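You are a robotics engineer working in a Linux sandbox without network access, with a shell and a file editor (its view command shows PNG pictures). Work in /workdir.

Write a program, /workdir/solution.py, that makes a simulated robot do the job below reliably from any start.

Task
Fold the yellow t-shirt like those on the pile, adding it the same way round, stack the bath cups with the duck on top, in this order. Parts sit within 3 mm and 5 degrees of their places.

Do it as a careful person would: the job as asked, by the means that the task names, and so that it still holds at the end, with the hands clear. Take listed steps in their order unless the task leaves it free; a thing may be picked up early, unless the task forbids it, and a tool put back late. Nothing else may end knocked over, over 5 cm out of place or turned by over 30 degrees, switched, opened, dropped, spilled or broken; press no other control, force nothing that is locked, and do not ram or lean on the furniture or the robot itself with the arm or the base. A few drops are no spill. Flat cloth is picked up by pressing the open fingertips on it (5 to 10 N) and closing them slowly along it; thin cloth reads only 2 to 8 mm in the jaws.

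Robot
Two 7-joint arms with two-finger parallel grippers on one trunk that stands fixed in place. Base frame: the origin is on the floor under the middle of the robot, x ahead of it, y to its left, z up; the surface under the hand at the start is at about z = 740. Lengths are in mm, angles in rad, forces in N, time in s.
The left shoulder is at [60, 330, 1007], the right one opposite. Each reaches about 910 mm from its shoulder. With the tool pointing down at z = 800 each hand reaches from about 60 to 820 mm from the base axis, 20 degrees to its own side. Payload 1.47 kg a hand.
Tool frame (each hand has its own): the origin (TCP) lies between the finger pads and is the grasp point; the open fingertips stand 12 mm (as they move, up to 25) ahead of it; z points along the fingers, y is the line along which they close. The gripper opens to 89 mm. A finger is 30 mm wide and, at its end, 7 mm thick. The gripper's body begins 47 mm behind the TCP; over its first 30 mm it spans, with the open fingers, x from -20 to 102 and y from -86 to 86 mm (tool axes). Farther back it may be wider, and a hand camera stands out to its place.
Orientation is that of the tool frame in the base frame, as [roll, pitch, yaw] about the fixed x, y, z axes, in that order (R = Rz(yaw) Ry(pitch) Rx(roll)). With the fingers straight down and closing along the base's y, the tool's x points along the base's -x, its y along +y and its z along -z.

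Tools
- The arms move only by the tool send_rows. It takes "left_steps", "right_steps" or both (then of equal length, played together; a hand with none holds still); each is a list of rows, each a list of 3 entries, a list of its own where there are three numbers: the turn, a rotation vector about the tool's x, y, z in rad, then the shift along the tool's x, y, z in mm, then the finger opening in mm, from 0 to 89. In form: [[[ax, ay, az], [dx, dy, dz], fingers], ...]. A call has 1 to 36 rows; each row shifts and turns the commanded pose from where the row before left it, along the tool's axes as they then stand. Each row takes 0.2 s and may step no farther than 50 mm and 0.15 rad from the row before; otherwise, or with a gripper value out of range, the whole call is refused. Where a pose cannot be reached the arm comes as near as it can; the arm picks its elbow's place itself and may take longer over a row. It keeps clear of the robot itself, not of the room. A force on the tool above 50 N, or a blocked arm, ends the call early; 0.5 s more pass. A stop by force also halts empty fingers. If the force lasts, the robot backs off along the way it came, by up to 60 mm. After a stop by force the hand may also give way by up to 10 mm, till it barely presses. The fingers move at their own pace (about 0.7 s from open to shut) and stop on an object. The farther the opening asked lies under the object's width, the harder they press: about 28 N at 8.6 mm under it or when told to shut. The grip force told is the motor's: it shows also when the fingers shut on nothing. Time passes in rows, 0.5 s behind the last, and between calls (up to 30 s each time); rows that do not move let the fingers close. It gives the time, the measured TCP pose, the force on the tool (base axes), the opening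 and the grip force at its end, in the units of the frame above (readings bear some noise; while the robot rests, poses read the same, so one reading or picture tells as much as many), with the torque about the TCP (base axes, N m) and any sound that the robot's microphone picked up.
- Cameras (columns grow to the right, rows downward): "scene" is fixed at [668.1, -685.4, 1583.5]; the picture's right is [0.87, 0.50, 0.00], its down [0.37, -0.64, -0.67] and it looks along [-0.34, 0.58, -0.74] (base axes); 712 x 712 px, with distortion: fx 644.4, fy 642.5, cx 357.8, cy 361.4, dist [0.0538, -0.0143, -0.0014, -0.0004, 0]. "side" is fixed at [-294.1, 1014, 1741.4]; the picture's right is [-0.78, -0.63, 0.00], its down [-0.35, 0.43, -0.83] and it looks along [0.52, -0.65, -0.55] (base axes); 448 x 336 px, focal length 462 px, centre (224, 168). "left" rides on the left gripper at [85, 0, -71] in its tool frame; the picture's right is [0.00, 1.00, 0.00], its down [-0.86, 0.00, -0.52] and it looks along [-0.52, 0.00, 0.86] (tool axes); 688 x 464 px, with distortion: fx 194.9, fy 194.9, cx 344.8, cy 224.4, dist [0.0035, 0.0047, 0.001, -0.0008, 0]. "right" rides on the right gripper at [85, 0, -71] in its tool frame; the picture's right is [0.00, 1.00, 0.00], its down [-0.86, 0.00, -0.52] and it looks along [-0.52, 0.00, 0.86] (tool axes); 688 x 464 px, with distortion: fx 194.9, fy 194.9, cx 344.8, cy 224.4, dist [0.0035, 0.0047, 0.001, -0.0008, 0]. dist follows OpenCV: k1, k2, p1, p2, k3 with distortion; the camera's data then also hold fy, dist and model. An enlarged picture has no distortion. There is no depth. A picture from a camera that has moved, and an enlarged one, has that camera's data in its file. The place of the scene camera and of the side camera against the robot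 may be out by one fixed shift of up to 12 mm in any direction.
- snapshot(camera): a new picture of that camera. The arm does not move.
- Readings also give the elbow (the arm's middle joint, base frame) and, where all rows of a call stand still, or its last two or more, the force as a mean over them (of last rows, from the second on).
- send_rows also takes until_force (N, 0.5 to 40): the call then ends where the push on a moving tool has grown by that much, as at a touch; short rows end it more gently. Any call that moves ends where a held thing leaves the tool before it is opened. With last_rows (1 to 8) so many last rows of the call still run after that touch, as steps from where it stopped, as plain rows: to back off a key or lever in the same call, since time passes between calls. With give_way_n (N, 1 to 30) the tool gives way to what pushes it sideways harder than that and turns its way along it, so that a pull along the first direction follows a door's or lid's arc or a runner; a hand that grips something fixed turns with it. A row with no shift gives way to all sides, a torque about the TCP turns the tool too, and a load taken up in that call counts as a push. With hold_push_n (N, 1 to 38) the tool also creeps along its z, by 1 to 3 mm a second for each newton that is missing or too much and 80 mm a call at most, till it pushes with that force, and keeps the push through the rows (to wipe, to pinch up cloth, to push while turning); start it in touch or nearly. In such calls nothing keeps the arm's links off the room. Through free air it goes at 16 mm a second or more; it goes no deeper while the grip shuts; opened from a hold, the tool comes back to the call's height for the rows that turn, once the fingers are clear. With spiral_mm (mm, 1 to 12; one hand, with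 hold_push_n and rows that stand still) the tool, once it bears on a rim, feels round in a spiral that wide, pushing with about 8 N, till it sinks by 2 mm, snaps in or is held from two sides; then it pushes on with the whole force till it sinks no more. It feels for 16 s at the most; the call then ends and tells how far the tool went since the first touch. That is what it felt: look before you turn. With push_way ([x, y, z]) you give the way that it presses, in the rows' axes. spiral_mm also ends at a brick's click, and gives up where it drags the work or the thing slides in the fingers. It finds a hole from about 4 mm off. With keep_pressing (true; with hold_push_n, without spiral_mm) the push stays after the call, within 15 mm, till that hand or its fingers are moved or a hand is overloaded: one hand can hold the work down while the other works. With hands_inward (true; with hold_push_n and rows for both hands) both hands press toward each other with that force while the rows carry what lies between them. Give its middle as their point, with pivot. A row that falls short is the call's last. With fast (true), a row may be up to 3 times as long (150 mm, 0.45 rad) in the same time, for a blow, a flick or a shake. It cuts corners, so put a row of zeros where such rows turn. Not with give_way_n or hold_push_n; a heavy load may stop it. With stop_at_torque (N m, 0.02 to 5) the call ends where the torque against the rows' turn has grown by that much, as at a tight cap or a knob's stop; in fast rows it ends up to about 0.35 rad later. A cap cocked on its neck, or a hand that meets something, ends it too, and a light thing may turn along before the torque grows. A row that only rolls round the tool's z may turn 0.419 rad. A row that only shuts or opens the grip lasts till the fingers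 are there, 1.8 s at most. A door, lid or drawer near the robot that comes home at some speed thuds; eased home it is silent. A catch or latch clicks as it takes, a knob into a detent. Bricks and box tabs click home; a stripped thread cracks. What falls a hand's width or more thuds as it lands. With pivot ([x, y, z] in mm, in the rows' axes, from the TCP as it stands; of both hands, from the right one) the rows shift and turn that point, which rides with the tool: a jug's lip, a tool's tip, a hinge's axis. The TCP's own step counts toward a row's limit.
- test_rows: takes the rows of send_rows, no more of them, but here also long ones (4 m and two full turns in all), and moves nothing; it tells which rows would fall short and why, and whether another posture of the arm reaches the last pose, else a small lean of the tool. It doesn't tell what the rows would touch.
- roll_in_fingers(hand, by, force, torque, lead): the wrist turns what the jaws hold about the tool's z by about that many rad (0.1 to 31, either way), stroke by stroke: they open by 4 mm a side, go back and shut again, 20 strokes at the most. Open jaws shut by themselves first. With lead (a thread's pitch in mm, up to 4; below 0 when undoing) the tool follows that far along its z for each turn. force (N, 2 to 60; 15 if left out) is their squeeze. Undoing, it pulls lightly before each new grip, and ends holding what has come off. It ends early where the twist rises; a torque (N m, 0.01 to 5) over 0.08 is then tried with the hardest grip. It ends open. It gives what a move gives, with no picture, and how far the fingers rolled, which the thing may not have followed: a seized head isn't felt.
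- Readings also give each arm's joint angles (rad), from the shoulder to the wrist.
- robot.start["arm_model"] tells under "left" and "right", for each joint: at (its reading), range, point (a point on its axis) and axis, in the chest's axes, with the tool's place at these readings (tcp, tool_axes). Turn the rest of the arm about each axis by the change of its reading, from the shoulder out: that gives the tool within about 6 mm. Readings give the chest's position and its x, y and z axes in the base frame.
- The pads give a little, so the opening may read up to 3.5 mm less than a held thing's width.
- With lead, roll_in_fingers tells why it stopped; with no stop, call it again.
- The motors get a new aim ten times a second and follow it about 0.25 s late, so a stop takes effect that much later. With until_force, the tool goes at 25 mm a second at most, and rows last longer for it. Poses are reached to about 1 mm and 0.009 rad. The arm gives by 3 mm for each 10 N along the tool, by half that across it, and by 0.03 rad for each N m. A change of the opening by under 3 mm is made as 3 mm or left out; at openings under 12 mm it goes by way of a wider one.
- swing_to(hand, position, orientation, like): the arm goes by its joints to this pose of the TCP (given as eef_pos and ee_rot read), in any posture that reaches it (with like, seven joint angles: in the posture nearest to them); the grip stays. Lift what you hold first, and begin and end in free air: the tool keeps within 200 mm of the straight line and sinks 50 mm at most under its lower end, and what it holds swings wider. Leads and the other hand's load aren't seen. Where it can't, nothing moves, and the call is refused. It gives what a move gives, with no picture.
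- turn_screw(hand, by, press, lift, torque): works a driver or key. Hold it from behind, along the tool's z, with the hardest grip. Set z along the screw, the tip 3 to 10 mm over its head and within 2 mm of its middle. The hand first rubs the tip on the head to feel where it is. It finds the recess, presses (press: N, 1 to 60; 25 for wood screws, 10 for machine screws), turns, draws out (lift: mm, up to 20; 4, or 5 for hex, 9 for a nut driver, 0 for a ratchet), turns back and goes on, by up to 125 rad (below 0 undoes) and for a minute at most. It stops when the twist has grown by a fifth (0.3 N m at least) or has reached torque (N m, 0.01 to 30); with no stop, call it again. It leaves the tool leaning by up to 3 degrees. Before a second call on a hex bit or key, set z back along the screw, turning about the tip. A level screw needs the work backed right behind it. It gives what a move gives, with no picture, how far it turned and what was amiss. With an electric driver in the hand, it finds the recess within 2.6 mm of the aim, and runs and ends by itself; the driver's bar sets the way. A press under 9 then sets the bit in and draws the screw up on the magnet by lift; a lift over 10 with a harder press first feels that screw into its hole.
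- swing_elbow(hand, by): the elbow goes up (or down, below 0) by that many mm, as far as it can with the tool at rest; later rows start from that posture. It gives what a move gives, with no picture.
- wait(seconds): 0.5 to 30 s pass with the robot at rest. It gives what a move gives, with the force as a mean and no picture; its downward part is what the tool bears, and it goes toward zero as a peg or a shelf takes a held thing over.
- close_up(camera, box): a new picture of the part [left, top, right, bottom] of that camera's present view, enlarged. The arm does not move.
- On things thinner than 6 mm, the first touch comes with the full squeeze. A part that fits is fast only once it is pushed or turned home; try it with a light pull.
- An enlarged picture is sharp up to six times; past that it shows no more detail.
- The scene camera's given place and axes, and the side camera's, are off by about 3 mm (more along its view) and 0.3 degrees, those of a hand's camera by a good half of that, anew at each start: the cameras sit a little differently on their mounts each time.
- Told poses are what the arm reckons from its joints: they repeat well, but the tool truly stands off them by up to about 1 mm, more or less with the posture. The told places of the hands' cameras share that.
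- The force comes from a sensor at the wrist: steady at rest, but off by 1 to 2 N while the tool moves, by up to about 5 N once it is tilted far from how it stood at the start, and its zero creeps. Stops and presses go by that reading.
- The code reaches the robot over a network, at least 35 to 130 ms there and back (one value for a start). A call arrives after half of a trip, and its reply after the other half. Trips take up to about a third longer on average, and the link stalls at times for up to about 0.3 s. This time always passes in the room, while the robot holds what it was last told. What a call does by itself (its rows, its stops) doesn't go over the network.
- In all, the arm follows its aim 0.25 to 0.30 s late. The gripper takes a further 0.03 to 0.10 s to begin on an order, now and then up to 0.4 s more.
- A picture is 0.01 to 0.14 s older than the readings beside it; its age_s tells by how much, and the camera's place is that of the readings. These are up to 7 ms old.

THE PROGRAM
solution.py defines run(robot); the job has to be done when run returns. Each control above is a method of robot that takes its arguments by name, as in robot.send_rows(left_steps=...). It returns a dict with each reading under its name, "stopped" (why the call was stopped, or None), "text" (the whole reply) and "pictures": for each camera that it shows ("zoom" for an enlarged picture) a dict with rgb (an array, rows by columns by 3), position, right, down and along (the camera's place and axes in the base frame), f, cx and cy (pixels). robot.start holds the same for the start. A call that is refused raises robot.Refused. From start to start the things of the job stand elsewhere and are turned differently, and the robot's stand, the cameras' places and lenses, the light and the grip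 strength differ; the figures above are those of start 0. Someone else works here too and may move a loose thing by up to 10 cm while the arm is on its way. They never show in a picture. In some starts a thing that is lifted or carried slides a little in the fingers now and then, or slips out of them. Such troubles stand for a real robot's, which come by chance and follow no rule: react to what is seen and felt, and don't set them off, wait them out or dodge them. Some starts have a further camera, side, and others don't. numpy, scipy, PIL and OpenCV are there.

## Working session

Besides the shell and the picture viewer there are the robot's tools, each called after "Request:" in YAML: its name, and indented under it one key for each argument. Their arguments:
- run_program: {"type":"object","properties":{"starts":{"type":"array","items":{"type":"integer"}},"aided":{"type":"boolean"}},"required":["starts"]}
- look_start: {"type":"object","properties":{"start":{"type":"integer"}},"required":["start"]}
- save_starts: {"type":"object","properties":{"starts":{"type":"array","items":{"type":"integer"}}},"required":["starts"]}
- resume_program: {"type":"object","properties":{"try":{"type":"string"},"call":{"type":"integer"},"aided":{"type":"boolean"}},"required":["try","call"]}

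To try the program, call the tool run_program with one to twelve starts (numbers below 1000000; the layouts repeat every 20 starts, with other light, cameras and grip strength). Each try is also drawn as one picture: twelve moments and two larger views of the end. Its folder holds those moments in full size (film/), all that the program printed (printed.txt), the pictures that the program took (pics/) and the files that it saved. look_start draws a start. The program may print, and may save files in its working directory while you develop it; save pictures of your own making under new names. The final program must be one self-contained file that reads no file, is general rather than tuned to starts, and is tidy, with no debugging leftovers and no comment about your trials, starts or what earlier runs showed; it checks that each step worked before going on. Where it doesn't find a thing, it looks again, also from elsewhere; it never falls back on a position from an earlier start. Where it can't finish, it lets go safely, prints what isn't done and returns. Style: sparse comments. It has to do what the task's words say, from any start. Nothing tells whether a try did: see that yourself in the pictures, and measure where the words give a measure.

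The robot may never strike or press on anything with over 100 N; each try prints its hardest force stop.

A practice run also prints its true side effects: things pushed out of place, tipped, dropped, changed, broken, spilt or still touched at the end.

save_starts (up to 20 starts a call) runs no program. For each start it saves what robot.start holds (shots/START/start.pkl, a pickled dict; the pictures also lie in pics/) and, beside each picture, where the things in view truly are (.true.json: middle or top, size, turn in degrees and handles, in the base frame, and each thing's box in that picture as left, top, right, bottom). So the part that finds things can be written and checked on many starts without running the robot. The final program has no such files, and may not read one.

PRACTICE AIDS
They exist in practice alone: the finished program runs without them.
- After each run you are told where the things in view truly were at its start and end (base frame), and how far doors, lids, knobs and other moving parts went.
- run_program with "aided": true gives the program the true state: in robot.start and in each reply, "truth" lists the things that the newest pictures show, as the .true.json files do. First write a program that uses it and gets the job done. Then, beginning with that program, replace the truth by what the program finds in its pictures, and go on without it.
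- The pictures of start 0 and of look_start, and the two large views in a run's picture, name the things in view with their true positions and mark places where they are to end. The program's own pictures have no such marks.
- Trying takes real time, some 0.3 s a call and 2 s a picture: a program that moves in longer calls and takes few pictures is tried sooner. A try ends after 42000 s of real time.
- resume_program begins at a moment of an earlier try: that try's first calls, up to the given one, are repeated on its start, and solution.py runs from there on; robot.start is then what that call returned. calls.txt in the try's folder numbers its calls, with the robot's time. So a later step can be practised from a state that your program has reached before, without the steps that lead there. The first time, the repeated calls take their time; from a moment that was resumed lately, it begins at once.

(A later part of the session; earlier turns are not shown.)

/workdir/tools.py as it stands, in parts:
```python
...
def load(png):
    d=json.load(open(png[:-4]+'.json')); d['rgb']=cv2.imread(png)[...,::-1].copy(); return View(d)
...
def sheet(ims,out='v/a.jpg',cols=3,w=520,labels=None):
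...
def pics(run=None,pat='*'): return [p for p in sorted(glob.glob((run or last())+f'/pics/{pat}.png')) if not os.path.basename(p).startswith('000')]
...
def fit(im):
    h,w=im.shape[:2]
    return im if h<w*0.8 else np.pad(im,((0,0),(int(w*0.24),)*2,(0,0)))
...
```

```bash
cd /workdir; cat src/toysee.py src/toys.py
```

```text
class Toy:
    def __init__(self, name, hue, radius, height=33.0, spread=20, least=0.3):
        self.name, self.radius, self.height = name, radius, height
        self.hue, self.spread, self.least = math.radians(hue), math.radians(spread), least


CUPS = [Toy("red cup", -11, 32, least=0.5), Toy("orange cup", -55, 29, spread=15, least=0.62), Toy("green cup", -128, 26),
        Toy("teal cup", 187, 23), Toy("blue cup", 126, 20), Toy("purple cup", 48, 17)]
DUCK = Toy("duck", -83, 16.5, 41.0, 12, 0.75)
DUCK_PARTS = [((0, 0, 9.75), (21.5, 16.5, 12)), ((8, 0, 29.5), (10.25,) * 3), ((-18.75, 0, 20.75), (6.5, 5.25, 4))]
PITCH = 30.0
WOOD = np.array([0.21, -0.33])


def chroma(view):
    log = np.log(cv2.GaussianBlur(view.rgb.astype(np.float32), (0, 0), 1.0) + 4)
    return log[..., ::2] - log[..., 1:2]


def coloured(view, toy, cast):
    c = chroma(view) - cast
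    return (abs(wrap(np.arctan2(c[..., 1], c[..., 0]) - toy.hue)) < toy.spread) & (np.linalg.norm(c, axis=-1) > toy.least)


def silhouette(view, *solids):
    drawn = np.zeros(view.rgb.shape[:2], np.uint8)
    for points in solids:
        cv2.fillConvexPoly(drawn, cv2.convexHull(np.rint(view.pixels(points) * 16).astype(np.int32)), 1, shift=4)
    return drawn > 0


def climb(score, p, moves, sizes):
    """Steps along the moves for as long as the score rises."""
    p = np.array(p, float)
    best = score(p)
    for size in sizes:
        for _ in range(10):
            before = best
            for move in np.vstack([moves, -moves]) * size:
                value = score(p + move)
                if value > best:
                    p, best = p + move, value
            if best == before:
                break
    return best, p


def circle(radius, z, count=72):
    a = np.linspace(0, 2 * math.pi, count, endpoint=False)
    return np.c_[radius * np.cos(a), radius * np.sin(a), np.full(count, z)]


def fit_cup(view, cup, foot, span=7.0, hinge=None):
    """The middle of a cup's rim from its edges, its tilt about the hinge, and how well it fits."""
    r, eye = cup.radius, view.origin - foot
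    rings = [circle(r, 0), circle(r, 29.6), circle(r - 5.4, 30), circle(r - 6.6, 33)]
    rings[0] = rings[0][rings[0] @ eye > r * (r + 12)]
    rings[2:] = [ring[ring @ (eye * (1, 1, 0)) > r * (r - 55)] for ring in rings[2:]]
    points = np.vstack(rings)
    normals = points * (1, 1, 0) / np.linalg.norm(points[:, :2], axis=1, keepdims=True)
    ray = unit(eye - PITCH * UP)
    side = unit(np.cross(ray, view.axes[1]))
    moves = np.c_[np.array([side, np.cross(ray, side), 3 * ray]), np.zeros(3)]
    tone, scale = np.sqrt(view.rgb.astype(np.float32)), view.K[0, 0] / np.linalg.norm(eye)

    def scorer(width):
        image = cv2.GaussianBlur(tone, (0, 0), max(0.9, 0.7 * width * scale))
        pairs = np.array([points + width * normals, points - width * normals]) - 20 * UP

        def score(p):
            tilted = pairs if hinge is None else pairs @ turn(hinge * p[3]).T
            outer, inner = view.sample(tilted + 20 * UP + p[:3], image)
            return np.sqrt(np.linalg.norm(outer - inner, axis=-1) + 0.05).mean()
        return score

    coarse, fine, steps = scorer(0.6), scorer(0.25), np.arange(-span, span + 0.1, 0.8)
    grid = [np.r_[foot, 0] + (i, j, k) @ moves for i in (steps if hinge is None else (-1.6, 0, 1.6)) for j in steps
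            for k in ((0,) if hinge is None else (-2, -1, 0, 1, 2, 3))]
    if hinge is not None:
        moves = np.vstack([moves, [0, 0, 0, 0.04]])
    starts = sorted(grid, key=coarse)[-6:]
    best, p = max((climb(fine, climb(coarse, s, moves, (0.6, 0.3))[1], moves, (0.3, 0.15, 0.06)) for s in starts), key=lambda f: f[0])
    beside = np.mean([fine(p + 2.5 * m) for m in (*moves[:2], *-moves[:2])])
    middle = p[:3] + 20 * UP
    return middle - 20 * (UP if hinge is None else turn(hinge * p[3]) @ UP), p[3], best / beside


def duck_solids(foot, angle):
    ball = np.vstack([circle(math.cos(a), math.sin(a), 20) for a in np.linspace(-1.3, 1.3, 9)])
    return [foot + (middle + ball * radii) @ turn(UP * angle).T for middle, radii in DUCK_PARTS]


def fit_duck(view, cast, foot, angle=None, moves=np.diag([1, 1, 0, 0.04])[[0, 1, 3]]):
    """The middle of the duck's underside, the way it faces, and how well it fits."""
    seen = coloured(view, DUCK, cast) & silhouette(view, circle(45, 0) + foot, circle(45, 45) + foot)
    clear = seen | (view.rgb.max(-1) > 0.4 * np.median(view.rgb[seen][:, 0] if seen.any() else 0))

    def score(p):
        drawn = silhouette(view, *duck_solids(p[:3], p[3])) & clear
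        return np.count_nonzero(drawn & seen) / max(np.count_nonzero(drawn | seen), 1)

    angles = np.arange(0, 2 * math.pi, math.pi / 4) if angle is None else [angle]
    rough = max((climb(score, [*foot, a], moves, (6, 3)) for a in angles), key=lambda f: f[0])[1]
    best, p = climb(score, rough, moves, (2, 1, 0.4, 0.2))
    return p[:3], p[3], best


TOY_AREA = np.array([(300, -110), (860, 300)])
LOOKOUTS = [pose((560, 200, 1000), 1.5 * math.pi, (0, -0.3)), pose((640, 130, 1040), math.pi),
            pose((470, 60, 1010), 0.5 * math.pi, (0, 0.2)), pose((400, 200, 1000), 1.25 * math.pi, (0.3, -0.3))]
HOLD = 8.0


def hand_clearance(points, s):
    """The least distance from points to the hand, taken as a few boxes behind its fingertips."""
    half = s[6] / 2
    boxes = np.array([((-15, -half - 12, -35), (15, half + 12, 0)), ((-18, -half - 30, -72), (18, half + 30, -35)),
                      ((-22, -57 - half * 0.66, -110), (22, 57 + half * 0.66, -72)), ((0, -30, -140), (108, 30, -68)),
                      ((-64, -45, -260), (64, 45, -102))])
    local = ((points - s[:3]) @ frame(s[3], s[4:6]))[:, None]
    out = np.maximum(boxes[:, 0] - local, local - boxes[:, 1])
    return (np.linalg.norm(np.maximum(out, 0), axis=-1) + np.minimum(out.max(-1), 0)).min()


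class Stacker:
    """Stacks the cups by size on the largest, with the duck on top."""

    def __init__(self, arms, pile):
        self.arms, self.pile = arms, pile
        self.cast, self.places, self.tower = 0, {}, None
        self.level = 1
        self.taken_from = None
        self.random = np.random.default_rng(2)

    def top(self):
        return TABLE + PITCH * self.level + 3

    def travel(self, goal, z=0):
        A = self.arms
        z = max(z or PILE_TOP + 75, self.top() + (26 if self.taken_from is not None else 55))
        over = goal.copy()
        over[2] = max(z, goal[2])
        A.go("left", to(at(A.tip("left"), max(z, A.tip("left")[2]))), over, goal)
        if not A.arrived:
            raise Trouble("the left hand did not get there: %s" % (A.state["stopped"] or "out of reach"))

    def spot(self, view, toy, z, hidden):
        """Where the toy's colour lies at that height, if anywhere."""
        plan = Plan(view, *TOY_AREA, z, 2.0)
        seen = view.sample(plan.grid, (coloured(view, toy, self.cast) & ~hidden).astype(np.float32))
        disc = cv2.getStructuringElement(cv2.MORPH_ELLIPSE, (int(toy.radius + 3) | 1,) * 2).astype(np.float32)
        share = cv2.GaussianBlur(cv2.filter2D(seen, -1, disc / disc.sum(), borderType=cv2.BORDER_CONSTANT), (0, 0), 2)
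        return plan.points(share > share.max() - 0.04).mean(0) if share.max() > 0.42 else None

    def survey(self, wanted, first):
        """Finds the tower and the loose toys, looking from one place after another."""
        self.places = {}
        for i in range(len(LOOKOUTS)):
            self.travel(np.r_[LOOKOUTS[(first + i) % len(LOOKOUTS)][:6], 89])
            view = self.arms.look("left", square(TOY_AREA.mean(0), np.ptp(TOY_AREA, axis=0) / 2, TABLE))
            wood = view.sample(Plan(view, (330, 60), (800, 260), TABLE, 10).grid, chroma(view)).reshape(-1, 2)
            self.cast = np.median(wood[wood.any(1)], 0) - WOOD
            hidden = silhouette(view, self.pile.solid())
            for toy in CUPS[self.level - 1:] + [DUCK]:
                xy = self.spot(view, toy, self.top() - 15 if toy is CUPS[self.level - 1] else TABLE + 17, hidden)
                if xy is not None:
                    self.places.setdefault(toy, xy)
            trace("survey", {t.name: p for t, p in self.places.items()})
            if len(self.places) == len(CUPS) - self.level + 2:
                break
        for toy in (CUPS[self.level - 1], wanted):
            if toy not in self.places:
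                raise Trouble("the %s is not in view" % toy.name)
        seen = self.places.pop(CUPS[self.level - 1])
        if self.tower is None or np.linalg.norm(seen - self.tower) > 12:
            self.tower = seen

    def obstacles(self, toy, foot):
        tower = [circle(cup.radius, TABLE + PITCH * i + z, 16) + at(self.tower, 0)
                 for i, cup in enumerate(CUPS[:self.level]) for z in (15, 33)]
        others = [circle(t.radius + (6 if t is DUCK else 2), TABLE + z, 16) + at(xy, 0)
                  for t, xy in self.places.items() if t is not toy for z in (15, t.height)]
        return np.vstack([self.pile.solid(), *others, *(tower if foot[2] < TABLE + 15 else [])])

    def grasp(self, toy, foot, facing=None, luck=0):
        """The pose for taking the toy that keeps best clear of everything else."""
        points, found = self.obstacles(toy, foot), []
        for off in np.arange(-2.5, 2.51, 0.125):
            yaw = comfortable("left", foot) + off
            askew = 0 if facing is None else abs(wrap(yaw - facing, math.pi))
            for lean in (0, 0.15, 0.3, 0.45, 0.6, 0.8, -0.15, -0.3):
                s = pose(foot + HOLD * UP, yaw, -lean * heading(yaw), 2 * toy.radius + 16 + 10 * askew)
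                if askew < 0.65 and np.allclose(within_reach("left", s), s):
                    room = min(hand_clearance(points, s), 15)
                    found.append((room - 9 * abs(lean) - 0.8 * abs(off) - 14 * askew + luck * self.random.random(), room, s))
        if not found or max(found, key=lambda f: f[0])[1] < -3:
            raise Trouble("there is no room to take the %s" % toy.name)
        trace("grasp", max(found, key=lambda f: f[0]))
        return max(found, key=lambda f: f[0])[2]

    def measure(self, toy, foot, held=False):
        """The middle of the toy's underside near that place, and the duck's heading or a held cup's tilt."""
        A = self.arms
        view = A.look("left", np.vstack([circle(toy.radius + 14, z) + foot for z in (-5, toy.height + 3)]))
        R = A.rot("left")
        if toy is DUCK:
            free = np.diag([1, 1, 1, 0.04])[[0, 1, 2, 3] if held else [0, 1, 3]]
            foot, angle, match = fit_duck(view, self.cast, foot, None, free)
            good = match > 0.72
        else:
            foot, angle, match = fit_cup(view, toy, foot, 10 if held else 7, R[:, 1] if held else None)
            good = match > 1.5
        trace("measure", toy.name, held, foot.round(1).astype(str), angle, match)
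        if not good:
            raise Trouble("the %s is not as expected" % toy.name)
        return foot, angle

    def check_hold(self, toy):
        A = self.arms
        if A.state["left_grasp_force"] < 3 or abs(A.opening("left") - 2 * toy.radius - 1) > 4.5:
            self.taken_from = None
            raise Trouble("the %s is not in the fingers" % toy.name)

    def pick(self, toy, foot, luck):
        A, level = self.arms, foot[2]
        s = self.grasp(toy, foot, None, luck)
        self.travel(s + np.r_[0, 0, toy.height + 20, np.zeros(4)])
        foot, angle = self.measure(toy, foot)
        if toy is DUCK:
            s = self.grasp(toy, at(foot, level), angle, luck)
            self.travel(s + np.r_[0, 0, toy.height + 20, np.zeros(4)])
            foot, angle = self.measure(toy, foot)
        A.go("left", to(at(foot, level + toy.height + 8)))
        A.go("left", to(at(foot, level + HOLD)), until_force=5)
        if A.state["stopped"]:
            raise Trouble("something is under the fingers")
        A.grip(2 * toy.radius - 6, "left", rows=2)
        self.taken_from = A.pose("left")
        self.check_hold(toy)

    def place(self, toy):
        """Sets the held toy on the tower; returns where it is if it does not sit right."""
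        A, under = self.arms, CUPS[self.level - 1]
        start = A.pose("left")
        yaw = comfortable("left", self.tower) - 0.5
        lean = start[4:6] @ heading(start[3]) * heading(yaw)
        hover = self.tower + 64 * heading(yaw)
        low = self.pile.gap(np.linspace(start[:2], hover, 12)).min() > 50
        for offsets in ([(0, 0), (1.3, 0), (-1.3, 0)], [(0, 0), (0, 1.3), (0, -1.3)], [(0, 0), (2.2, 0), (-2.2, 0)]):
            self.travel(to(at(hover, self.top() + 28), yaw, lean), TABLE + 62 if low else 0)
            self.check_hold(toy)
            base, _ = self.measure(under, at(self.tower, self.top() - 33))
            self.tower, error = base[:2], base[2] - (self.top() - 33)
            if abs(error) > 6:
                raise Trouble("the tower is not as it was")
            foot, angle = self.measure(toy, A.tip("left") + (error - HOLD) * UP, held=True)
            if toy is not DUCK and abs(angle) > 0.07:
                raise Trouble("the %s has turned in the fingers" % toy.name)
            seat = base + (33 if toy is DUCK else PITCH) * UP
            goal = A.tip("left") + seat - foot
            for offset in offsets:
                aim = goal + at(Frame((0, 0), heading(yaw))(*offset[::-1]), 0)
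                A.go("left", to(at(aim, max(A.tip("left")[2], aim[2] + 8))), to(aim + 8 * UP), speed=30)
                A.go("left", to(aim - 4 * UP), until_force=4, speed=3)
                self.check_hold(toy)
                trace("seat", A.tip("left") - goal, A.state["stopped"] is not None)
                if A.tip("left")[2] < goal[2] + (1.3 if toy is not DUCK else 5):
                    return self.release(toy, seat)
                A.go("left", to(A.tip("left") + 8 * UP))
        raise Trouble("the %s does not go on" % toy.name)

    def release(self, toy, seat):
        A = self.arms
        A.grip(2 * toy.radius + 18, "left", rows=2)
        self.taken_from = None
        A.go("left", to(A.tip("left") + (toy.height + 20) * UP), speed=30)
        foot, _ = self.measure(toy, seat)
        trace("off", foot - seat)
        if np.linalg.norm((foot - seat)[:2]) > 2.0 or foot[2] - seat[2] > 1.6:
            return at(foot, self.top() - (0 if toy is DUCK else 3))
        return None

    def let_go(self):
        """Puts a held toy back on the table where it was found, and opens the hand."""
        A = self.arms
        if self.taken_from is not None:
            s = self.taken_from.copy()
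            if s[2] > TABLE + 20:
                s[:2] = self.free_place()
                s[2] = TABLE + HOLD
            try:
                self.travel(s + np.r_[0, 0, 45, np.zeros(4)])
                A.go("left", to(s[:3] - 3 * UP), until_force=4)
            except Trouble:
                pass
            self.taken_from = None
        A.grip(min(89, max(A.jaws["left"], A.opening("left") + 16)), "left", rows=2)

    def free_place(self):
        spots = np.array([(x, y) for x in range(370, 660, 20) for y in range(60, 230, 20)], float)
        room = [self.pile.gap(spots) + 30, np.linalg.norm(spots - self.tower, axis=1) - 40]
        return spots[np.argmax(np.min(room + [np.linalg.norm(spots - xy, axis=1) for xy in self.places.values()], 0))]

    def add(self, toy):
        astray, last = None, None
        for attempt in range(7):
            try:
                if astray is None:
                    self.survey(toy, attempt // 2)
                self.pick(toy, at(self.places[toy], TABLE) if astray is None else astray, 2.0 * attempt)
                astray = self.place(toy)
                if astray is None:
                    return
            except Trouble as trouble:
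                trace("trouble", trouble)
                astray, last = None, trouble
                self.let_go()
        raise Trouble("the %s is not on the tower (%s)" % (toy.name, last or "it does not sit right"))

    def build(self):
        for cup in CUPS[1:]:
            self.add(cup)
            self.level += 1
        self.add(DUCK)
```

```bash
cd /workdir; cat src/x.py; cat tools.py; cat logs.sh; cat surveys.py fitshow.py; ls; ls runs 2>/dev/null | tail -30
```

```text
def pinch_as(A, hand, xy, yaw, lean, gap=30, level=TABLE, force=4):
    A.go(hand, to(at(xy, level + 100), yaw, lean, gap), to(at(xy, level + 30), lean=lean))
    assert A.arrived
    A.go(hand, to(at(xy, level - 8)), until_force=force)
    tell(A, "touch", [hand])
    A.grip(0, hand)
    tell(A, "shut", [hand])


def pinch(A, hand, xy, along, gap=30, level=TABLE, force=4):
    yaw = easy_yaw(hand, xy, bearing(along) - math.pi / 2)
    lean = within_reach(hand, to(at(xy, level + 20), yaw, (0, 0), gap))[4:6]
    if np.linalg.norm(lean) > 0.1:
        middle = outward(hand, xy) + math.pi
        yaw = middle + np.clip(yaw - middle, -0.4, 0.4)
        lean = within_reach(hand, to(at(xy, level + 20), yaw, (0, 0), gap), -heading(yaw))[4:6]
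    assert np.linalg.norm(lean) < 0.9
    A.go(hand, to(at(xy, level + 100), yaw, lean, gap), to(at(xy, level + 24), lean=lean))
    assert A.arrived
    A.go(hand, to(at(xy, level - 8)), until_force=force)
    tell(A, "touch", [hand])
    A.grip(0, hand)
    tell(A, "shut", [hand])


def survey(A, hand="right"):
    A.go(hand, to((590, -430, 1080), math.pi, (0, 0), 89))
    return A.look(hand, [170, 50, 520, 280])


def own(A):
    return np.array(shirt_truth(A)["own_corners"])[:, :2]


def pair(x, z, y, w):
    return {"left": to((x, y, z), lean=(0, 0)), "right": to((x, y - w, z), lean=(0, 0))}


def let_go(A, *hands):
    A.grip(40, *hands)
    A.move({h: to(A.tip(h) + 80 * UP) for h in hands})


class Frame:
    def __init__(self, neck, v):
        self.o, self.v = np.array(neck, float), unit(v)
        self.u = np.array([self.v[1], -self.v[0]])

    def __call__(self, u, v):
        return self.o + u * self.u + v * self.v


def arc(a, b, height, end=750, n=6):
    a, b = np.asarray(a, float)[:2], np.asarray(b, float)[:2]
    out = []
    for t in np.arange(1, n + 1) / n:
        s = (1 - math.cos(math.pi * t)) / 2
        out.append(at(a + s * (b - a), 743 + (end - 743) * s + height * math.sin(math.pi * t)))
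    return out


def peek(A, c=(500, -436)):
    A.go("right", to(A.tip("right") + 60 * UP), to((c[0] + 70, c[1], 1000), math.pi, (0, 0), 89))
    return A.look("right", [170, 50, 520, 280])


def carry(A, a, b, height, end=752):
    n = unit(np.subtract(b, a))
    pinch(A, "right", a + 8 * n, n, gap=30)
    A.go("right", *[to(p) for p in arc(a + 8 * n, b - 12 * n, height, end)])
    A.grip(24, "right")
    peek(A)
    tell_shirt(A)
import sys,json,glob,os,pickle
exec(open('/workdir/src/base.py').read())
np.set_printoptions(precision=1, suppress=True, linewidth=200)
def load(png):
    d=json.load(open(png[:-4]+'.json')); d['rgb']=cv2.imread(png)[...,::-1].copy(); return View(d)
def ortho(v,x0,x1,y0,y1,z=740,s=1.0,grid=True):
    # picture: up = +x, left = +y
    xs=np.arange(x1,x0,-s); ys=np.arange(y1,y0,-s)
    P=np.stack(np.broadcast_arrays(xs[:,None],ys[None],z),-1)
    im=v.sample(P).copy()
    if grid:
        for x in range(int(np.ceil(x0/100))*100,int(x1),100):
            for y in range(int(np.ceil(y0/100))*100,int(y1),100):
                c=(int((y1-y)/s),int((x1-x)/s)); cv2.drawMarker(im,c,(255,255,255),cv2.MARKER_CROSS,7,1)
        for x in range(int(np.ceil(x0/100))*100,int(x1),100): cv2.putText(im,str(x),(0,int((x1-x)/s)),0,0.4,(255,0,0))
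        for y in range(int(np.ceil(y0/100))*100,int(y1),100): cv2.putText(im,str(y),(int((y1-y)/s)-12,10),0,0.4,(255,0,0))
    return im
def sheet(ims,out='v/a.jpg',cols=3,w=520,labels=None):
    ims=[cv2.resize(i,(w,int(i.shape[0]*w/i.shape[1])),interpolation=cv2.INTER_AREA) for i in ims]
    if labels:
        for i,l in zip(ims,labels): cv2.putText(i,str(l),(3,14),0,0.5,(255,255,255),3);cv2.putText(i,str(l),(3,14),0,0.5,(0,0,0),1)
    rows=[]
    for k in range(0,len(ims),cols):
        r=ims[k:k+cols]; h=max(i.shape[0] for i in r)
        r=[np.pad(i,((0,h-i.shape[0]),(0,0),(0,0))) for i in r]
        r+= [np.zeros_like(r[0])]*(cols-len(r)); rows.append(np.hstack(r))
    cv2.imwrite('/workdir/'+out,np.vstack(rows)[...,::-1],[cv2.IMWRITE_JPEG_QUALITY,88])
def last(k=-1): return sorted(glob.glob('/workdir/runs/*'))[k]
def pics(run=None,pat='*'): return [p for p in sorted(glob.glob((run or last())+f'/pics/{pat}.png')) if not os.path.basename(p).startswith('000')]
if __name__=='__main__':
    # tools.py run pattern cols width
    a=sys.argv[1:]+[None]*4
    run=last() if a[0] in (None,'-') else glob.glob(f'/workdir/runs/{a[0]}*')[0]
    ps=pics(run,a[1] or '*')
    sheet([load(p).rgb for p in ps],cols=int(a[2] or 4),w=int(a[3] or 400),labels=[os.path.basename(p)[:-4] for p in ps])
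def newest():
    n=os.path.basename(last()).split('_')[0]
    return sorted(glob.glob(f'/workdir/runs/{n}_*'))
def show(pat='*',cols=4,w=480,runs=None,sl=slice(None)):
    ps=sum([pics(r,pat)[sl] for r in (runs or newest())],[])
    sheet([fit(load(p).rgb) for p in ps],cols=cols,w=w,labels=[p.split('/')[-3][4:]+' '+os.path.basename(p)[:-4] for p in ps])
def fit(im):
    h,w=im.shape[:2]
    return im if h<w*0.8 else np.pad(im,((0,0),(int(w*0.24),)*2,(0,0)))
def tail(n,cols=3,w=560,crop=(40,400,60,600),run=None):
    ps=pics(run)[-n:]
    ims=[load(p).rgb for p in ps]
    ims=[i[crop[0]:crop[1],crop[2]:crop[3]] if 'scene' in p else i for i,p in zip(ims,ps)]
    sheet(ims,cols=cols,w=w,labels=[os.path.basename(p)[:-4] for p in ps])
#!/bin/bash
# logs of the newest run number
cd /workdir; n=$(ls runs | tail -1 | cut -d_ -f1)
for d in runs/${n}_*; do echo "== $d"; cut -c1-${1:-200} $d/log.txt; tail -${2:-6} $d/printed.txt | cut -c1-200; done
import sys; sys.path.insert(0,'/workdir')
from fitshow import *
ps=[]
for r in sys.argv[1:]:
    for p in pics(glob.glob(f'/workdir/runs/{r}')[0],'*zoom'):
        j=json.load(open(p[:-4]+'.json'))
        if j['position'][2]>1100 and abs(j['position'][1]+435)<30: ps.append(p)
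fitsheet(ps,cols=5,w=380)
print(len(ps))
from tools import *
import time
exec(open('/workdir/src/see.py').read())
def draw(png):
    v=load(png); c=Cloth(v); t=time.time()
    s0,l0=c.flat_fit(); s1,l1=c.folded_fit(); t=time.time()-t
    lie=l0 if s0>s1-0.01 else l1
    im=np.dstack([c.plan.r,c.plan.g,c.plan.b]).astype(np.uint8); im=cv2.resize(im,None,fx=2,fy=2)
    px=lambda p:np.rint(np.asarray(p)-c.plan.low+0.5).astype(np.int32)
    cv2.polylines(im,[px(c.edge)],True,(0,0,0),1)
    for part,col in zip(lie.parts(),((255,255,255),(255,0,0))):
        if len(part)>2: cv2.polylines(im,[px(part)],True,col,1)
    for n,col in (('hem',(255,0,255)),('sleeve',(0,255,0))):
        for s in(-1,1):
            k=c.corner(lie,n,s)
            if k: cv2.circle(im,tuple(map(int,px(k[0]))),7,col,2)
    im=np.ascontiguousarray(im.transpose(1,0,2)[::-1,::-1])
    lab=f"{png.split('/')[-3][:3]}/{png.split('/')[-3].split('start')[1]} {os.path.basename(png)[:3]} {s0:.2f} {s1:.2f} A{c.area/1000:.0f} w{int(c.shows_print)} {t:.1f}s"
    return im,lab
def fitsheet(ps,cols=4,w=450):
    r=[draw(p) for p in ps]; sheet([a for a,b in r],cols=cols,w=w,labels=[b for a,b in r])
__pycache__
allzoom.py
fitshow.py
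logs.sh
mk.sh
pics
runs
shots
solution.py
src
start0
surveys.py
tools.py
v
010_start11
011_start11
012_start11
013_start11
014_start11
015_start11
016_start11
017_start11
018_start11
019_start11
020_start11
021_start11
022_start0
022_start13
022_start3
022_start5
023_start0
023_start9
024_start0
024_start1
024_start10
024_start13
024_start15
024_start16
024_start17
024_start19
024_start2
024_start3
024_start5
024_start9
```

View /workdir/start0/pics/000_scene.png

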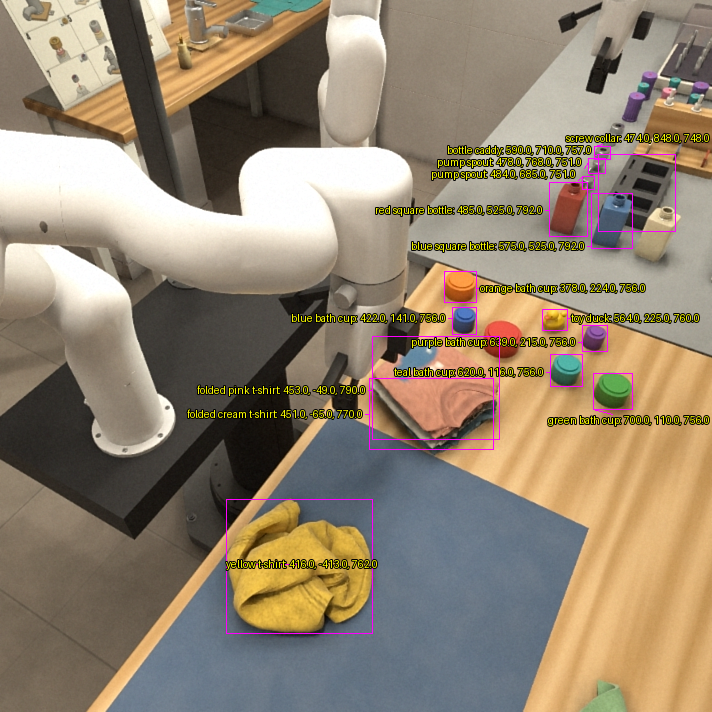

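```bash
cd /workdir; python3 surveys.py 022_start0 022_start13 022_start3 022_start5; for d in runs/022*; do echo == $d; grep -E "#|NOT ARR|STOP" $d/log.txt | cut -c1-170; tail -1 $d/calls.txt | cut -c1-100; done
```

```text
35
== runs/022_start0
  # pile [458, -50] -20
  # spread 0.66 [358, -331, 5.15, 1.71, 3.13] False {1: None, -1: None} {1: None, -1: None} []
  # spread 0.91 [394, -519, 0.93, -2.62, 5.73] False {1: [[545, -470], [0.8, -0.6]], -1: [[390, -335], [0.8, -0.6]]} {1: [[487, -693], [0.8, -0.6]], -1: [[400, -339], [0.
[355|71.0] NOT ARRIVED L[ 379 -281  870] y1.75 l0.12 o31.2 f[-0.5  0.7 -2.1] R[ 435 -361  902] y3.24 l0.01 o29.6 f[-0.2  0.5 -0.6] STOP stopped in row 7 (left hand): the 
[355|71.0] pinch L[ 379 -281  870] y1.75 l0.12 o31.2 f[-0.5  0.7 -2.1] R[ 435 -361  902] y3.24 l0.01 o29.6 f[-0.2  0.5 -0.6] STOP stopped in row 7 (left hand): the arm wa
  # trouble a hand does not get to the cloth
  # spread 0.91 [394, -519, 0.93, -2.62, 5.73] False {1: [[545, -470], [0.8, -0.6]], -1: [[390, -335], [0.8, -0.6]]} {1: [[487, -693], [0.8, -0.6]], -1: [[402, -339], [0.
[359|76.1] NOT ARRIVED L[ 381 -273  871] y1.77 l0.12 o31.2 f[-0.5  0.8 -2.2] R[ 441 -361  906] y3.24 l0.00 o29.6 f[ 0.5 -0.3 -0.8] STOP stopped in row 7 (left hand): the 
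[359|76.1] pinch L[ 381 -273  871] y1.77 l0.12 o31.2 f[-0.5  0.8 -2.2] R[ 441 -361  906] y3.24 l0.00 o29.6 f[ 0.5 -0.3 -0.8] STOP stopped in row 7 (left hand): the arm wa
  # trouble a hand does not get to the cloth
  # spread 0.91 [396, -522, 0.95, -2.61, 6.46] False {1: [[545, -471], [0.82, -0.58]], -1: [[391, -335], [0.82, -0.58]]} {1: [[487, -694], [0.82, -0.58]], -1: [[401, -339
[363|80.5] NOT ARRIVED L[ 378 -263  877] y1.79 l0.11 o30.0 f[-0.9 -0.1 -3. ] R[ 448 -365  916] y3.22 l0.00 o30.0 f[ 0.  -0.3 -1.1] STOP stopped in row 7 (left hand): the 
[363|80.5] pinch L[ 378 -263  877] y1.79 l0.11 o30.0 f[-0.9 -0.1 -3. ] R[ 448 -365  916] y3.22 l0.00 o30.0 f[ 0.  -0.3 -1.1] STOP stopped in row 7 (left hand): the arm wa
  # trouble a hand does not get to the cloth
  # spread 0.91 [392, -522, 0.93, -2.63, 2.73] False {1: [[545, -470], [0.8, -0.6]], -1: [[390, -335], [0.8, -0.6]]} {1: [[487, -693], [0.8, -0.6]], -1: None} []
  # spread 0.74 [533, -540, 4.58, -0.17, 3.95] False {1: None, -1: None} {1: None, -1: None} []
  # spread 0.94 [556, -420, 3.39, 0.18, 62] False {1: [[385, -356], [-0.24, 0.97]], -1: [[446, -575], [-0.24, 0.97]]} {1: [[565, -211], [-0.24, 0.97]], -1: [[623, -599], 
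  # trouble the cloth is not in the fingers
  # spread 0.94 [556, -419, 3.42, 0.2, 60] False {1: [[387, -353], [-0.27, 0.96]], -1: [[447, -573], [-0.27, 0.96]]} {1: [[574, -221], [-0.27, 0.96]], -1: [[620, -595], [
  # spread 0.93 [505, -394, 1.84, -0.96, 141] False {1: [[557, -215], [0.97, 0.26]], -1: [[373, -265], [0.97, 0.26]]} {1: [[699, -414], [0.97, 0.26]], -1: [[342, -516], [
  # flat 18
  # spread 0.92 [510, -398, 1.89, 0.0, 999] False {1: [[559, -225], [0.95, 0.31]], -1: [[365, -285], [0.95, 0.31]]} {1: [[705, -431], [0.95, 0.31]], -1: [[353, -533], [0.
  # flat 18
111 255.6 s close_up
== runs/022_start13
  # pile [606, -133] -16
  # spread 0.49 [393, -316, -2.46, 1.07, -0.84] False {1: None, -1: None} {1: None, -1: None} []
  # spread 0.64 [642, -480, 1.75, 0.17, 0.53] False {1: None, -1: None} {1: None, -1: None} []
  # spread 0.95 [635, -438, 4.11, 0.18, -25] True {1: None, -1: [[635, -635], [-0.83, 0.56]]} {1: None, -1: [[414, -557], [0.58, 0.82]]} []
  # spread 0.85 [522, -517, 2.64, -0.18, 12] False {1: None, -1: None} {1: None, -1: None} []
  # spread 0.6 [645, -450, 2.72, -0.13, 8.41] False {1: None, -1: None} {1: None, -1: None} []
  # spread 0.68 [642, -476, 4.96, 0.25, 0.07] False {1: None, -1: None} {1: None, -1: None} []
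  # spread 0.96 [535, -480, 3.3, 0.14, 82] False {1: [[358, -393], [-0.16, 0.99]], -1: [[397, -610], [-0.16, 0.99]]} {1: [[570, -281], [-0.16, 0.99]], -1: [[631, -662], [
  # spread 0.91 [506, -425, 1.75, 1.87, 132] False {1: None, -1: None} {1: [[695, -474], [0.98, 0.17]], -1: [[328, -521], [0.98, 0.17]]} []
  # spread 0.88 [584, -511, 0.8, 0.1, 42] True {1: None, -1: [[614, -333], [0.72, -0.7]]} {1: [[635, -700], [0.72, -0.7]], -1: [[394, -437], [0.72, -0.7]]} []
  # spread 0.91 [574, -450, 0.94, 0.18, 33] True {1: None, -1: [[574, -277], [0.81, -0.59]]} {1: None, -1: [[379, -403], [0.81, -0.59]]} [-1]
  # spread 0.88 [503, -426, 1.8, 1.82, 105] False {1: None, -1: None} {1: [[697, -467], [0.97, 0.23]], -1: [[326, -538], [0.97, 0.23]]} []
  # spread 0.7 [542, -564, 1.35, -0.22, 0.45] False {1: None, -1: None} {1: None, -1: None} []
  # spread 0.83 [396, -549, -1.47, 3.25, -0.14] False {1: None, -1: None} {1: None, -1: None} []
  # spread 0.73 [536, -525, 2.91, -0.02, 2.89] False {1: None, -1: None} {1: None, -1: None} []
290 708.2 s send_rows
== runs/022_start3
  # pile [584, -71] -12
  # spread 0.62 [371, -313, 3.05, 1.49, -0.53] False {1: None, -1: None} {1: None, -1: None} []
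  # spread 0.94 [566, -437, 0.75, 0.03, 47] True {1: None, -1: [[598, -255], [0.68, -0.73]]} {1: [[631, -632], [0.68, -0.73]], -1: [[378, -353], [0.68, -0.73]]} [-1]
  # spread 0.91 [500, -370, 1.76, 1.75, 124] False {1: None, -1: None} {1: [[697, -413], [0.98, 0.19]], -1: [[326, -487], [0.98, 0.19]]} []
  # spread 0.92 [576, -419, 0.84, 0.07, 45] True {1: None, -1: [[597, -225], [0.75, -0.67]]} {1: None, -1: [[389, -352], [0.75, -0.67]]} [-1]
  # spread 0.91 [507, -385, 1.8, 1.68, 137] False {1: None, -1: [[387, -272], [0.97, 0.23]]} {1: None, -1: [[330, -508], [0.97, 0.23]]} [-1]
  # spread 0.95 [499, -402, 1.8, 0.0, 999] True {1: [[576, -229], [0.97, 0.23]], -1: [[361, -278], [0.97, 0.23]]} {1: [[695, -429], [0.97, 0.23]], -1: [[326, -516], [0.97
  # spread 0.95 [502, -399, 1.82, 0.0, 999] False {1: [[564, -227], [0.97, 0.24]], -1: [[355, -278], [0.97, 0.24]]} {1: [[699, -433], [0.97, 0.24]], -1: [[328, -512], [0.
  # flat 15
82 232.7 s close_up
== runs/022_start5
  # pile [612, -120] -21
  # spread 0.62 [363, -501, 1.26, -1.46, -6.59] False {1: None, -1: None} {1: None, -1: None} []
  # spread 0.92 [573, -461, 0.82, 0.12, 43] False {1: None, -1: [[583, -271], [0.73, -0.68]]} {1: [[643, -658], [0.73, -0.68]], -1: [[382, -390], [0.73, -0.68]]} [-1]
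  # spread 0.93 [506, -432, 1.86, 1.94, 144] True {1: [[571, -261], [0.96, 0.29]], -1: [[395, -327], [0.96, 0.29]]} {1: [[701, -458], [0.96, 0.29]], -1: [[332, -558], [0.
  # spread 0.93 [498, -425, 1.73, 0.0, 999] False {1: [[563, -266], [0.99, 0.16]], -1: [[358, -295], [0.99, 0.16]]} {1: [[695, -468], [0.99, 0.16]], -1: [[326, -527], [0.
  # flat 21
48 118.2 s close_up
```

View /workdir/v/a.jpg

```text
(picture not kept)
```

```bash
cd /workdir; ls runs/016_start11; for r in 016 018 020 021; do echo "=== $r"; f=runs/${r}_start11/solution.py; [ -f $f ] && awk '/^def peek/{p=1} p' $f | awk '/^def carry/{s=1} s' | tail -n +9 | cut -c1-200; done
```

```text
calls.txt
film
film.png
log.txt
pics
printed.txt
solution.py
=== 016

def side_fold(A, F, s, f=79, roots=None):
    n = -s * F.u
    paths = {}
    for h in HANDS:
        p = A.tip(h)[:2]
        r = (p - F(s * f, 0)) @ -n
        paths[h] = arc(p, p + 2 * r * n, min(0.7 * r + 10, 70), 752 if h == "left" else 754)
    A.move(*({h: to(paths[h][i], lean=(0, 0)) for h in HANDS} for i in range(6)))
    tell(A, "folded")
    A.look("right"); A.look("left")
    A.grip(16, *HANDS)
    A.move({h: to(A.tip(h) + at(35 * n, 0)) for h in HANDS}, speed=20)
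    A.move({h: to(A.tip(h) + at(10 * n, 80)) for h in HANDS}, {"left": to((380, -150, 900), lean=(0, 0)), "right": to((570, -436, 1000), math.pi, (0, 0), 89)})
    A.look("right", [170, 50, 520, 280])
    tell_shirt(A)


def run(robot):
    A = Arms(robot)
    F = Frame((515.5, -623), (11, 322))
    side_fold(A, F, 1)
    pinch(A, "left", F(-107, 326), F.u, gap=28)
    pinch(A, "right", F(-192, 108), F.u, gap=28)
    side_fold(A, F, -1)
    tell(A, "end")
=== 018

def run(robot):
    A = Arms(robot)
    F = Frame((517, -622), (6, 322))
    A.go("right", to((640, -400, 900)))
    pinch_as(A, "left", F(-50, 331), math.pi, (0.3, 0))
    pinch_as(A, "right", F(60, 333), math.pi, (-0.15, 0))
    l, r = A.tip("left"), A.tip("right")
    def two(y, z):
        return {"left": to((l[0] - 8, y, z), lean=(0.3, 0)), "right": to((r[0] - 8, y, z))}
    A.move(two(-300, 790), two(-280, 850), two(-205, 895))
    tell(A, "up"); tell_shirt(A)
    A.look("left"); A.look("scene"); tell_shirt(A)
    A.move(two(-290, 890), two(-350, 865), two(-390, 825))
    tell(A, "over")
    A.look("scene")
    A.grip(20, *HANDS)
    A.move(two(-400, 870), {"left": to((380, -150, 900), lean=(0, 0)), "right": to((570, -370, 1000), math.pi, (0, 0), 89)})
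    A.look("right", [170, 50, 520, 280]); A.look("scene")
    tell(A, "end"); tell_shirt(A)
=== 020

def run(robot):
    A = Arms(robot)
    joints(A)
    A.go("right", to((640, -330, 900)))
    pinch_as(A, "left", (450, -293), math.pi, (0.42, 0), 46, force=5)
    pinch_as(A, "right", (574, -299), math.pi, (-0.2, 0), 46, force=5)
    assert A.opening("right") > 2
    l, r = A.tip("left"), A.tip("right")
    w = np.linalg.norm((l - r)[:2])
    def two(p, z, a):
        e = heading(a)
        return {"left": to(at(p - e * w / 2, z), a + math.pi, 0.42 * e), "right": to(at(p + e * w / 2, z), a + math.pi, -0.2 * e)}
    m = (l + r)[:2] / 2
    d = heading(math.radians(34)); c = np.array([629, -115]); a = bearing(d) - math.pi / 2
    A.move(two(m + (0, -25), 830, 0), two(m + (0, -90), 900, 0), two(m + (0, -110), 990, 0))
    A.look("left"); A.look("scene"); tell_shirt(A); joints(A)
    A.move(two(c + 100 * d, 1000, a), two(c + 100 * d, 960, a))
    tell(A, "over"); A.look("scene"); tell_shirt(A); joints(A)
    A.move(two(c + 40 * d, 935, a), two(c - 35 * d, 875, a), two(c - 75 * d, 816, a))
    tell(A, "down"); A.look("scene"); joints(A)
    A.grip(24, *HANDS)
    A.move(two(c - 90 * d, 830, a), two(c - 90 * d, 900, a), {"left": to((380, 100, 950), lean=(0, 0)), "right": to(at(c + (30, 0), 1020), math.pi, (0, 0), 89)})
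    A.look("right", [220, 70, 470, 270]); A.look("scene")
    tell(A, "end"); tell_shirt(A)
=== 021

def run(robot):
    A = Arms(robot)
    d = heading(math.radians(34)); c = np.array([605, -138]); e = heading(math.radians(-56))
    for b, a in ((-62, -25), (-62, 25), (-15, -25), (-15, 25), (35, -25), (35, 25)):
        p = c + b * d + a * e
        A.go("right", to(at(p, 865), math.radians(34) + math.pi, (0, 0), 50), to(at(p, 835)))
        A.go("right", to(at(p, 795)), until_force=8)
        tell(A, "press", ["right"])
        A.go("right", to(at(p, 865)))
        A.look("side"); tell_shirt(A)
    A.go("right", to(at(c + (50, 20), 1020), math.pi, (0, 0), 89))
    A.look("right", [220, 70, 470, 270]); A.look("scene", [100, 280, 320, 480]); tell_shirt(A)
```

```bash
cd /workdir; cat runs/018_start11/log.txt runs/020_start11/log.txt | cut -c1-230; tail -3 runs/021_start11/log.txt | cut -c1-230; python3 -c "
import json
d=json.load(open('shots/11/pics/000_scene.true.json'))
for t in (d if isinstance(d,list) else d['things']):
    if 'shirt' in t['name']: print(t)
"; python3 -c "
from tools import *
ps=pics('/workdir/runs/016_start11')[-1:]+pics('/workdir/runs/018_start11')[-6:]+pics('/workdir/runs/020_start11')[-6:]+pics('/workdir/runs/021_start11')[-2:]
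sheet([fit(load(p).rgb) for p in ps],cols=5,w=380,labels=[p.split('/')[-3][:3]+' '+os.path.basename(p)[:-4] for p in ps])"
```

```text
[13|109.6] touch L[ 473 -290  747] y3.14 l0.30 o29.9 f[0.  0.6 1.3] STOP stopped in row 1 (left hand): the force on the tool changed by as much as was asked; the c
[22|110.8] shut L[ 473 -290  747] y3.14 l0.30 o2.4 f[-0.4 -0.4  1.9]
[51|114.7] touch R[ 583 -290  745] y3.14 l0.15 o29.9 f[-0.1  0.3  2. ] STOP stopped in row 1 (right hand): the force on the tool changed by as much as was asked; the 
[105|120.3] shut R[ 583 -290  745] y3.15 l0.15 o3.1 f[-0.4  0.5  1.8]
[128|122.9] up L[ 465 -205  895] y3.14 l0.30 o2.4 f[-0.2  0.6 -0.2] R[ 576 -206  895] y3.14 l0.15 o2.7 f[-0.5 -0.1  0.2]
   shirt [[480, -205, 899], [549, -199, 895], [486, -362, 753], [569, -364, 758]] neck [506.0, -446.0, 742.0] open 0.4 top 907.0
   shirt [[480, -205, 899], [549, -199, 895], [486, -362, 753], [569, -364, 758]] neck [506.0, -446.0, 742.0] open 0.4 top 907.0
[154|125.7] over L[ 466 -390  827] y3.14 l0.55 o2.4 f[0.2 1.8 0. ] R[ 576 -388  826] y3.14 l0.15 o2.7 f[-0.3  0.1  0.2]
[169|130.1] end L[ 379 -151  901] y3.14 l0.01 o19.7 f[ 0.1 -0.1  0.1] R[ 569 -370 1000] y3.14 l0.00 o88.7 f[-0.4  0.1  0.1]
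   shirt [[462, -432, 754], [551, -448, 757], [485, -362, 751], [569, -364, 754]] neck [505.0, -445.0, 742.0] open 0.28 top 783.0
   q [0.9, 0.39, 0.11, 1.65, -0.05, 1.1, 1.01] [1.85, -0.57, -1.59, 1.72, -0.58, 1.44, 0.34]
[21|137.1] touch L[ 450 -294  747] y3.15 l0.41 o45.6 f[-0.3  0.7  1.3] touch
[67|142.7] shut L[ 450 -294  748] y3.15 l0.42 o8.5 f[-0.8  1.3  3.3]
[105|147.1] touch R[ 575 -298  747] y3.14 l0.20 o45.9 f[ 0.  -0.1  2.6] touch
[120|148.3] shut R[ 574 -299  747] y3.14 l0.20 o6.5 f[-0.5 -0.1  3.9]
   shirt [[468, -442, 876], [571, -449, 858], [489, -407, 918], [567, -419, 925]] neck [517.0, -405.0, 830.0] open 0.12 top 1017.0
   q [1.23, 0.95, -0.1, 0.78, -0.44, 0.85, 1.39] [2.15, -0.7, -1.84, 1.4, -0.62, 1.72, 0.26]
[181|154.6] over L[678  -8 958] y2.17 l0.42 o6.1 f[ 1.   1.1 -0.3] R[ 748 -111  960] y2.16 l0.26 o6.1 f[-0.4 -0.4 -0.6]
   shirt [[674, -28, 835], [734, -128, 821], [708, -37, 885], [743, -107, 888]] neck [738.0, -53.0, 802.0] open 0.1 top 984.0
   q [0.18, 0.54, 0.35, 1.43, 0.04, 0.83, -0.55] [3.0, -1.01, -2.15, 0.79, -0.63, 1.4, 1.47]
[217|157.5] down L[ 533 -105  816] y2.16 l0.43 o6.1 f[0.9 1.2 1.4] R[ 601 -208  817] y2.16 l0.20 o6.1 f[-0.2  0.   1.2]
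   q [0.43, 0.5, 0.3, 1.95, -0.07, 0.3, -0.25] [2.45, -0.82, -2.07, 1.72, -0.57, 1.11, 1.52]
[250|163.0] end L[381  99 951] y2.16 l0.01 o24.1 f[ 0.1 -0.2 -0.2] R[ 659 -115 1019] y3.14 l0.00 o88.7 f[-0.5  0.2  0.1]
   shirt [[608, -71, 805], [661, -174, 802], [610, -102, 815], [645, -168, 818]] neck [695.0, -87.0, 802.0] open 0.29 top 845.0
[437|191.3] press R[ 648 -138  808] y3.74 l0.01 o49.6 f[-0.2 -0.4  3.2] touch
   shirt [[610, -68, 805], [660, -176, 802], [609, -102, 812], [645, -170, 814]] neck [697.0, -88.0, 802.0] open 0.31 top 831.0
   shirt [[610, -68, 805], [660, -176, 802], [609, -102, 812], [645, -170, 814]] neck [697.0, -88.0, 802.0] open 0.31 top 831.0
{'name': 'yellow t-shirt', 'centre': [412.0, -392.0, 773.0], 'corners': [[334.0, -435.0, 750.0], [453.0, -501.0, 751.0], [506.0, -341.0, 749.0], [342.0, -333.0, 745.0]], 'top_z': 849.0, 'own_corners': [[467.0, -362.0, 742.0], [420.0, -375.0, 742.0], [335.0, -342.0, 744.0], [445.0, -494.0, 741.0]], 'lies_open': 0.24, 'neck': [334.0, -435.0, 750.0], 'box': [184, 241, 298, 332]}
{'name': 'folded pink t-shirt', 'centre': [629.0, -114.0, 790.0], 'size': [163.0, 178.0, 20.0], 'yaw': -54.0, 'tilt': 0, 'foot_top_z': [780.0, 800.0], 'box': [78, 366, 229, 469]}
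{'name': 'folded cream t-shirt', 'centre': [633.0, -121.0, 770.0], 'size': [163.0, 178.0, 20.0], 'yaw': -53.0, 'tilt': 0, 'foot_top_z': [758.0, 782.0], 'box': [77, 406, 226, 478]}
{'name': 'folded blue t-shirt', 'centre': [634.0, -113.0, 750.0], 'size': [163.0, 178.0, 20.0], 'yaw': -56.0, 'tilt': 0, 'foot_top_z': [738.0, 762.0], 'box': [81, 416, 230, 494]}
```

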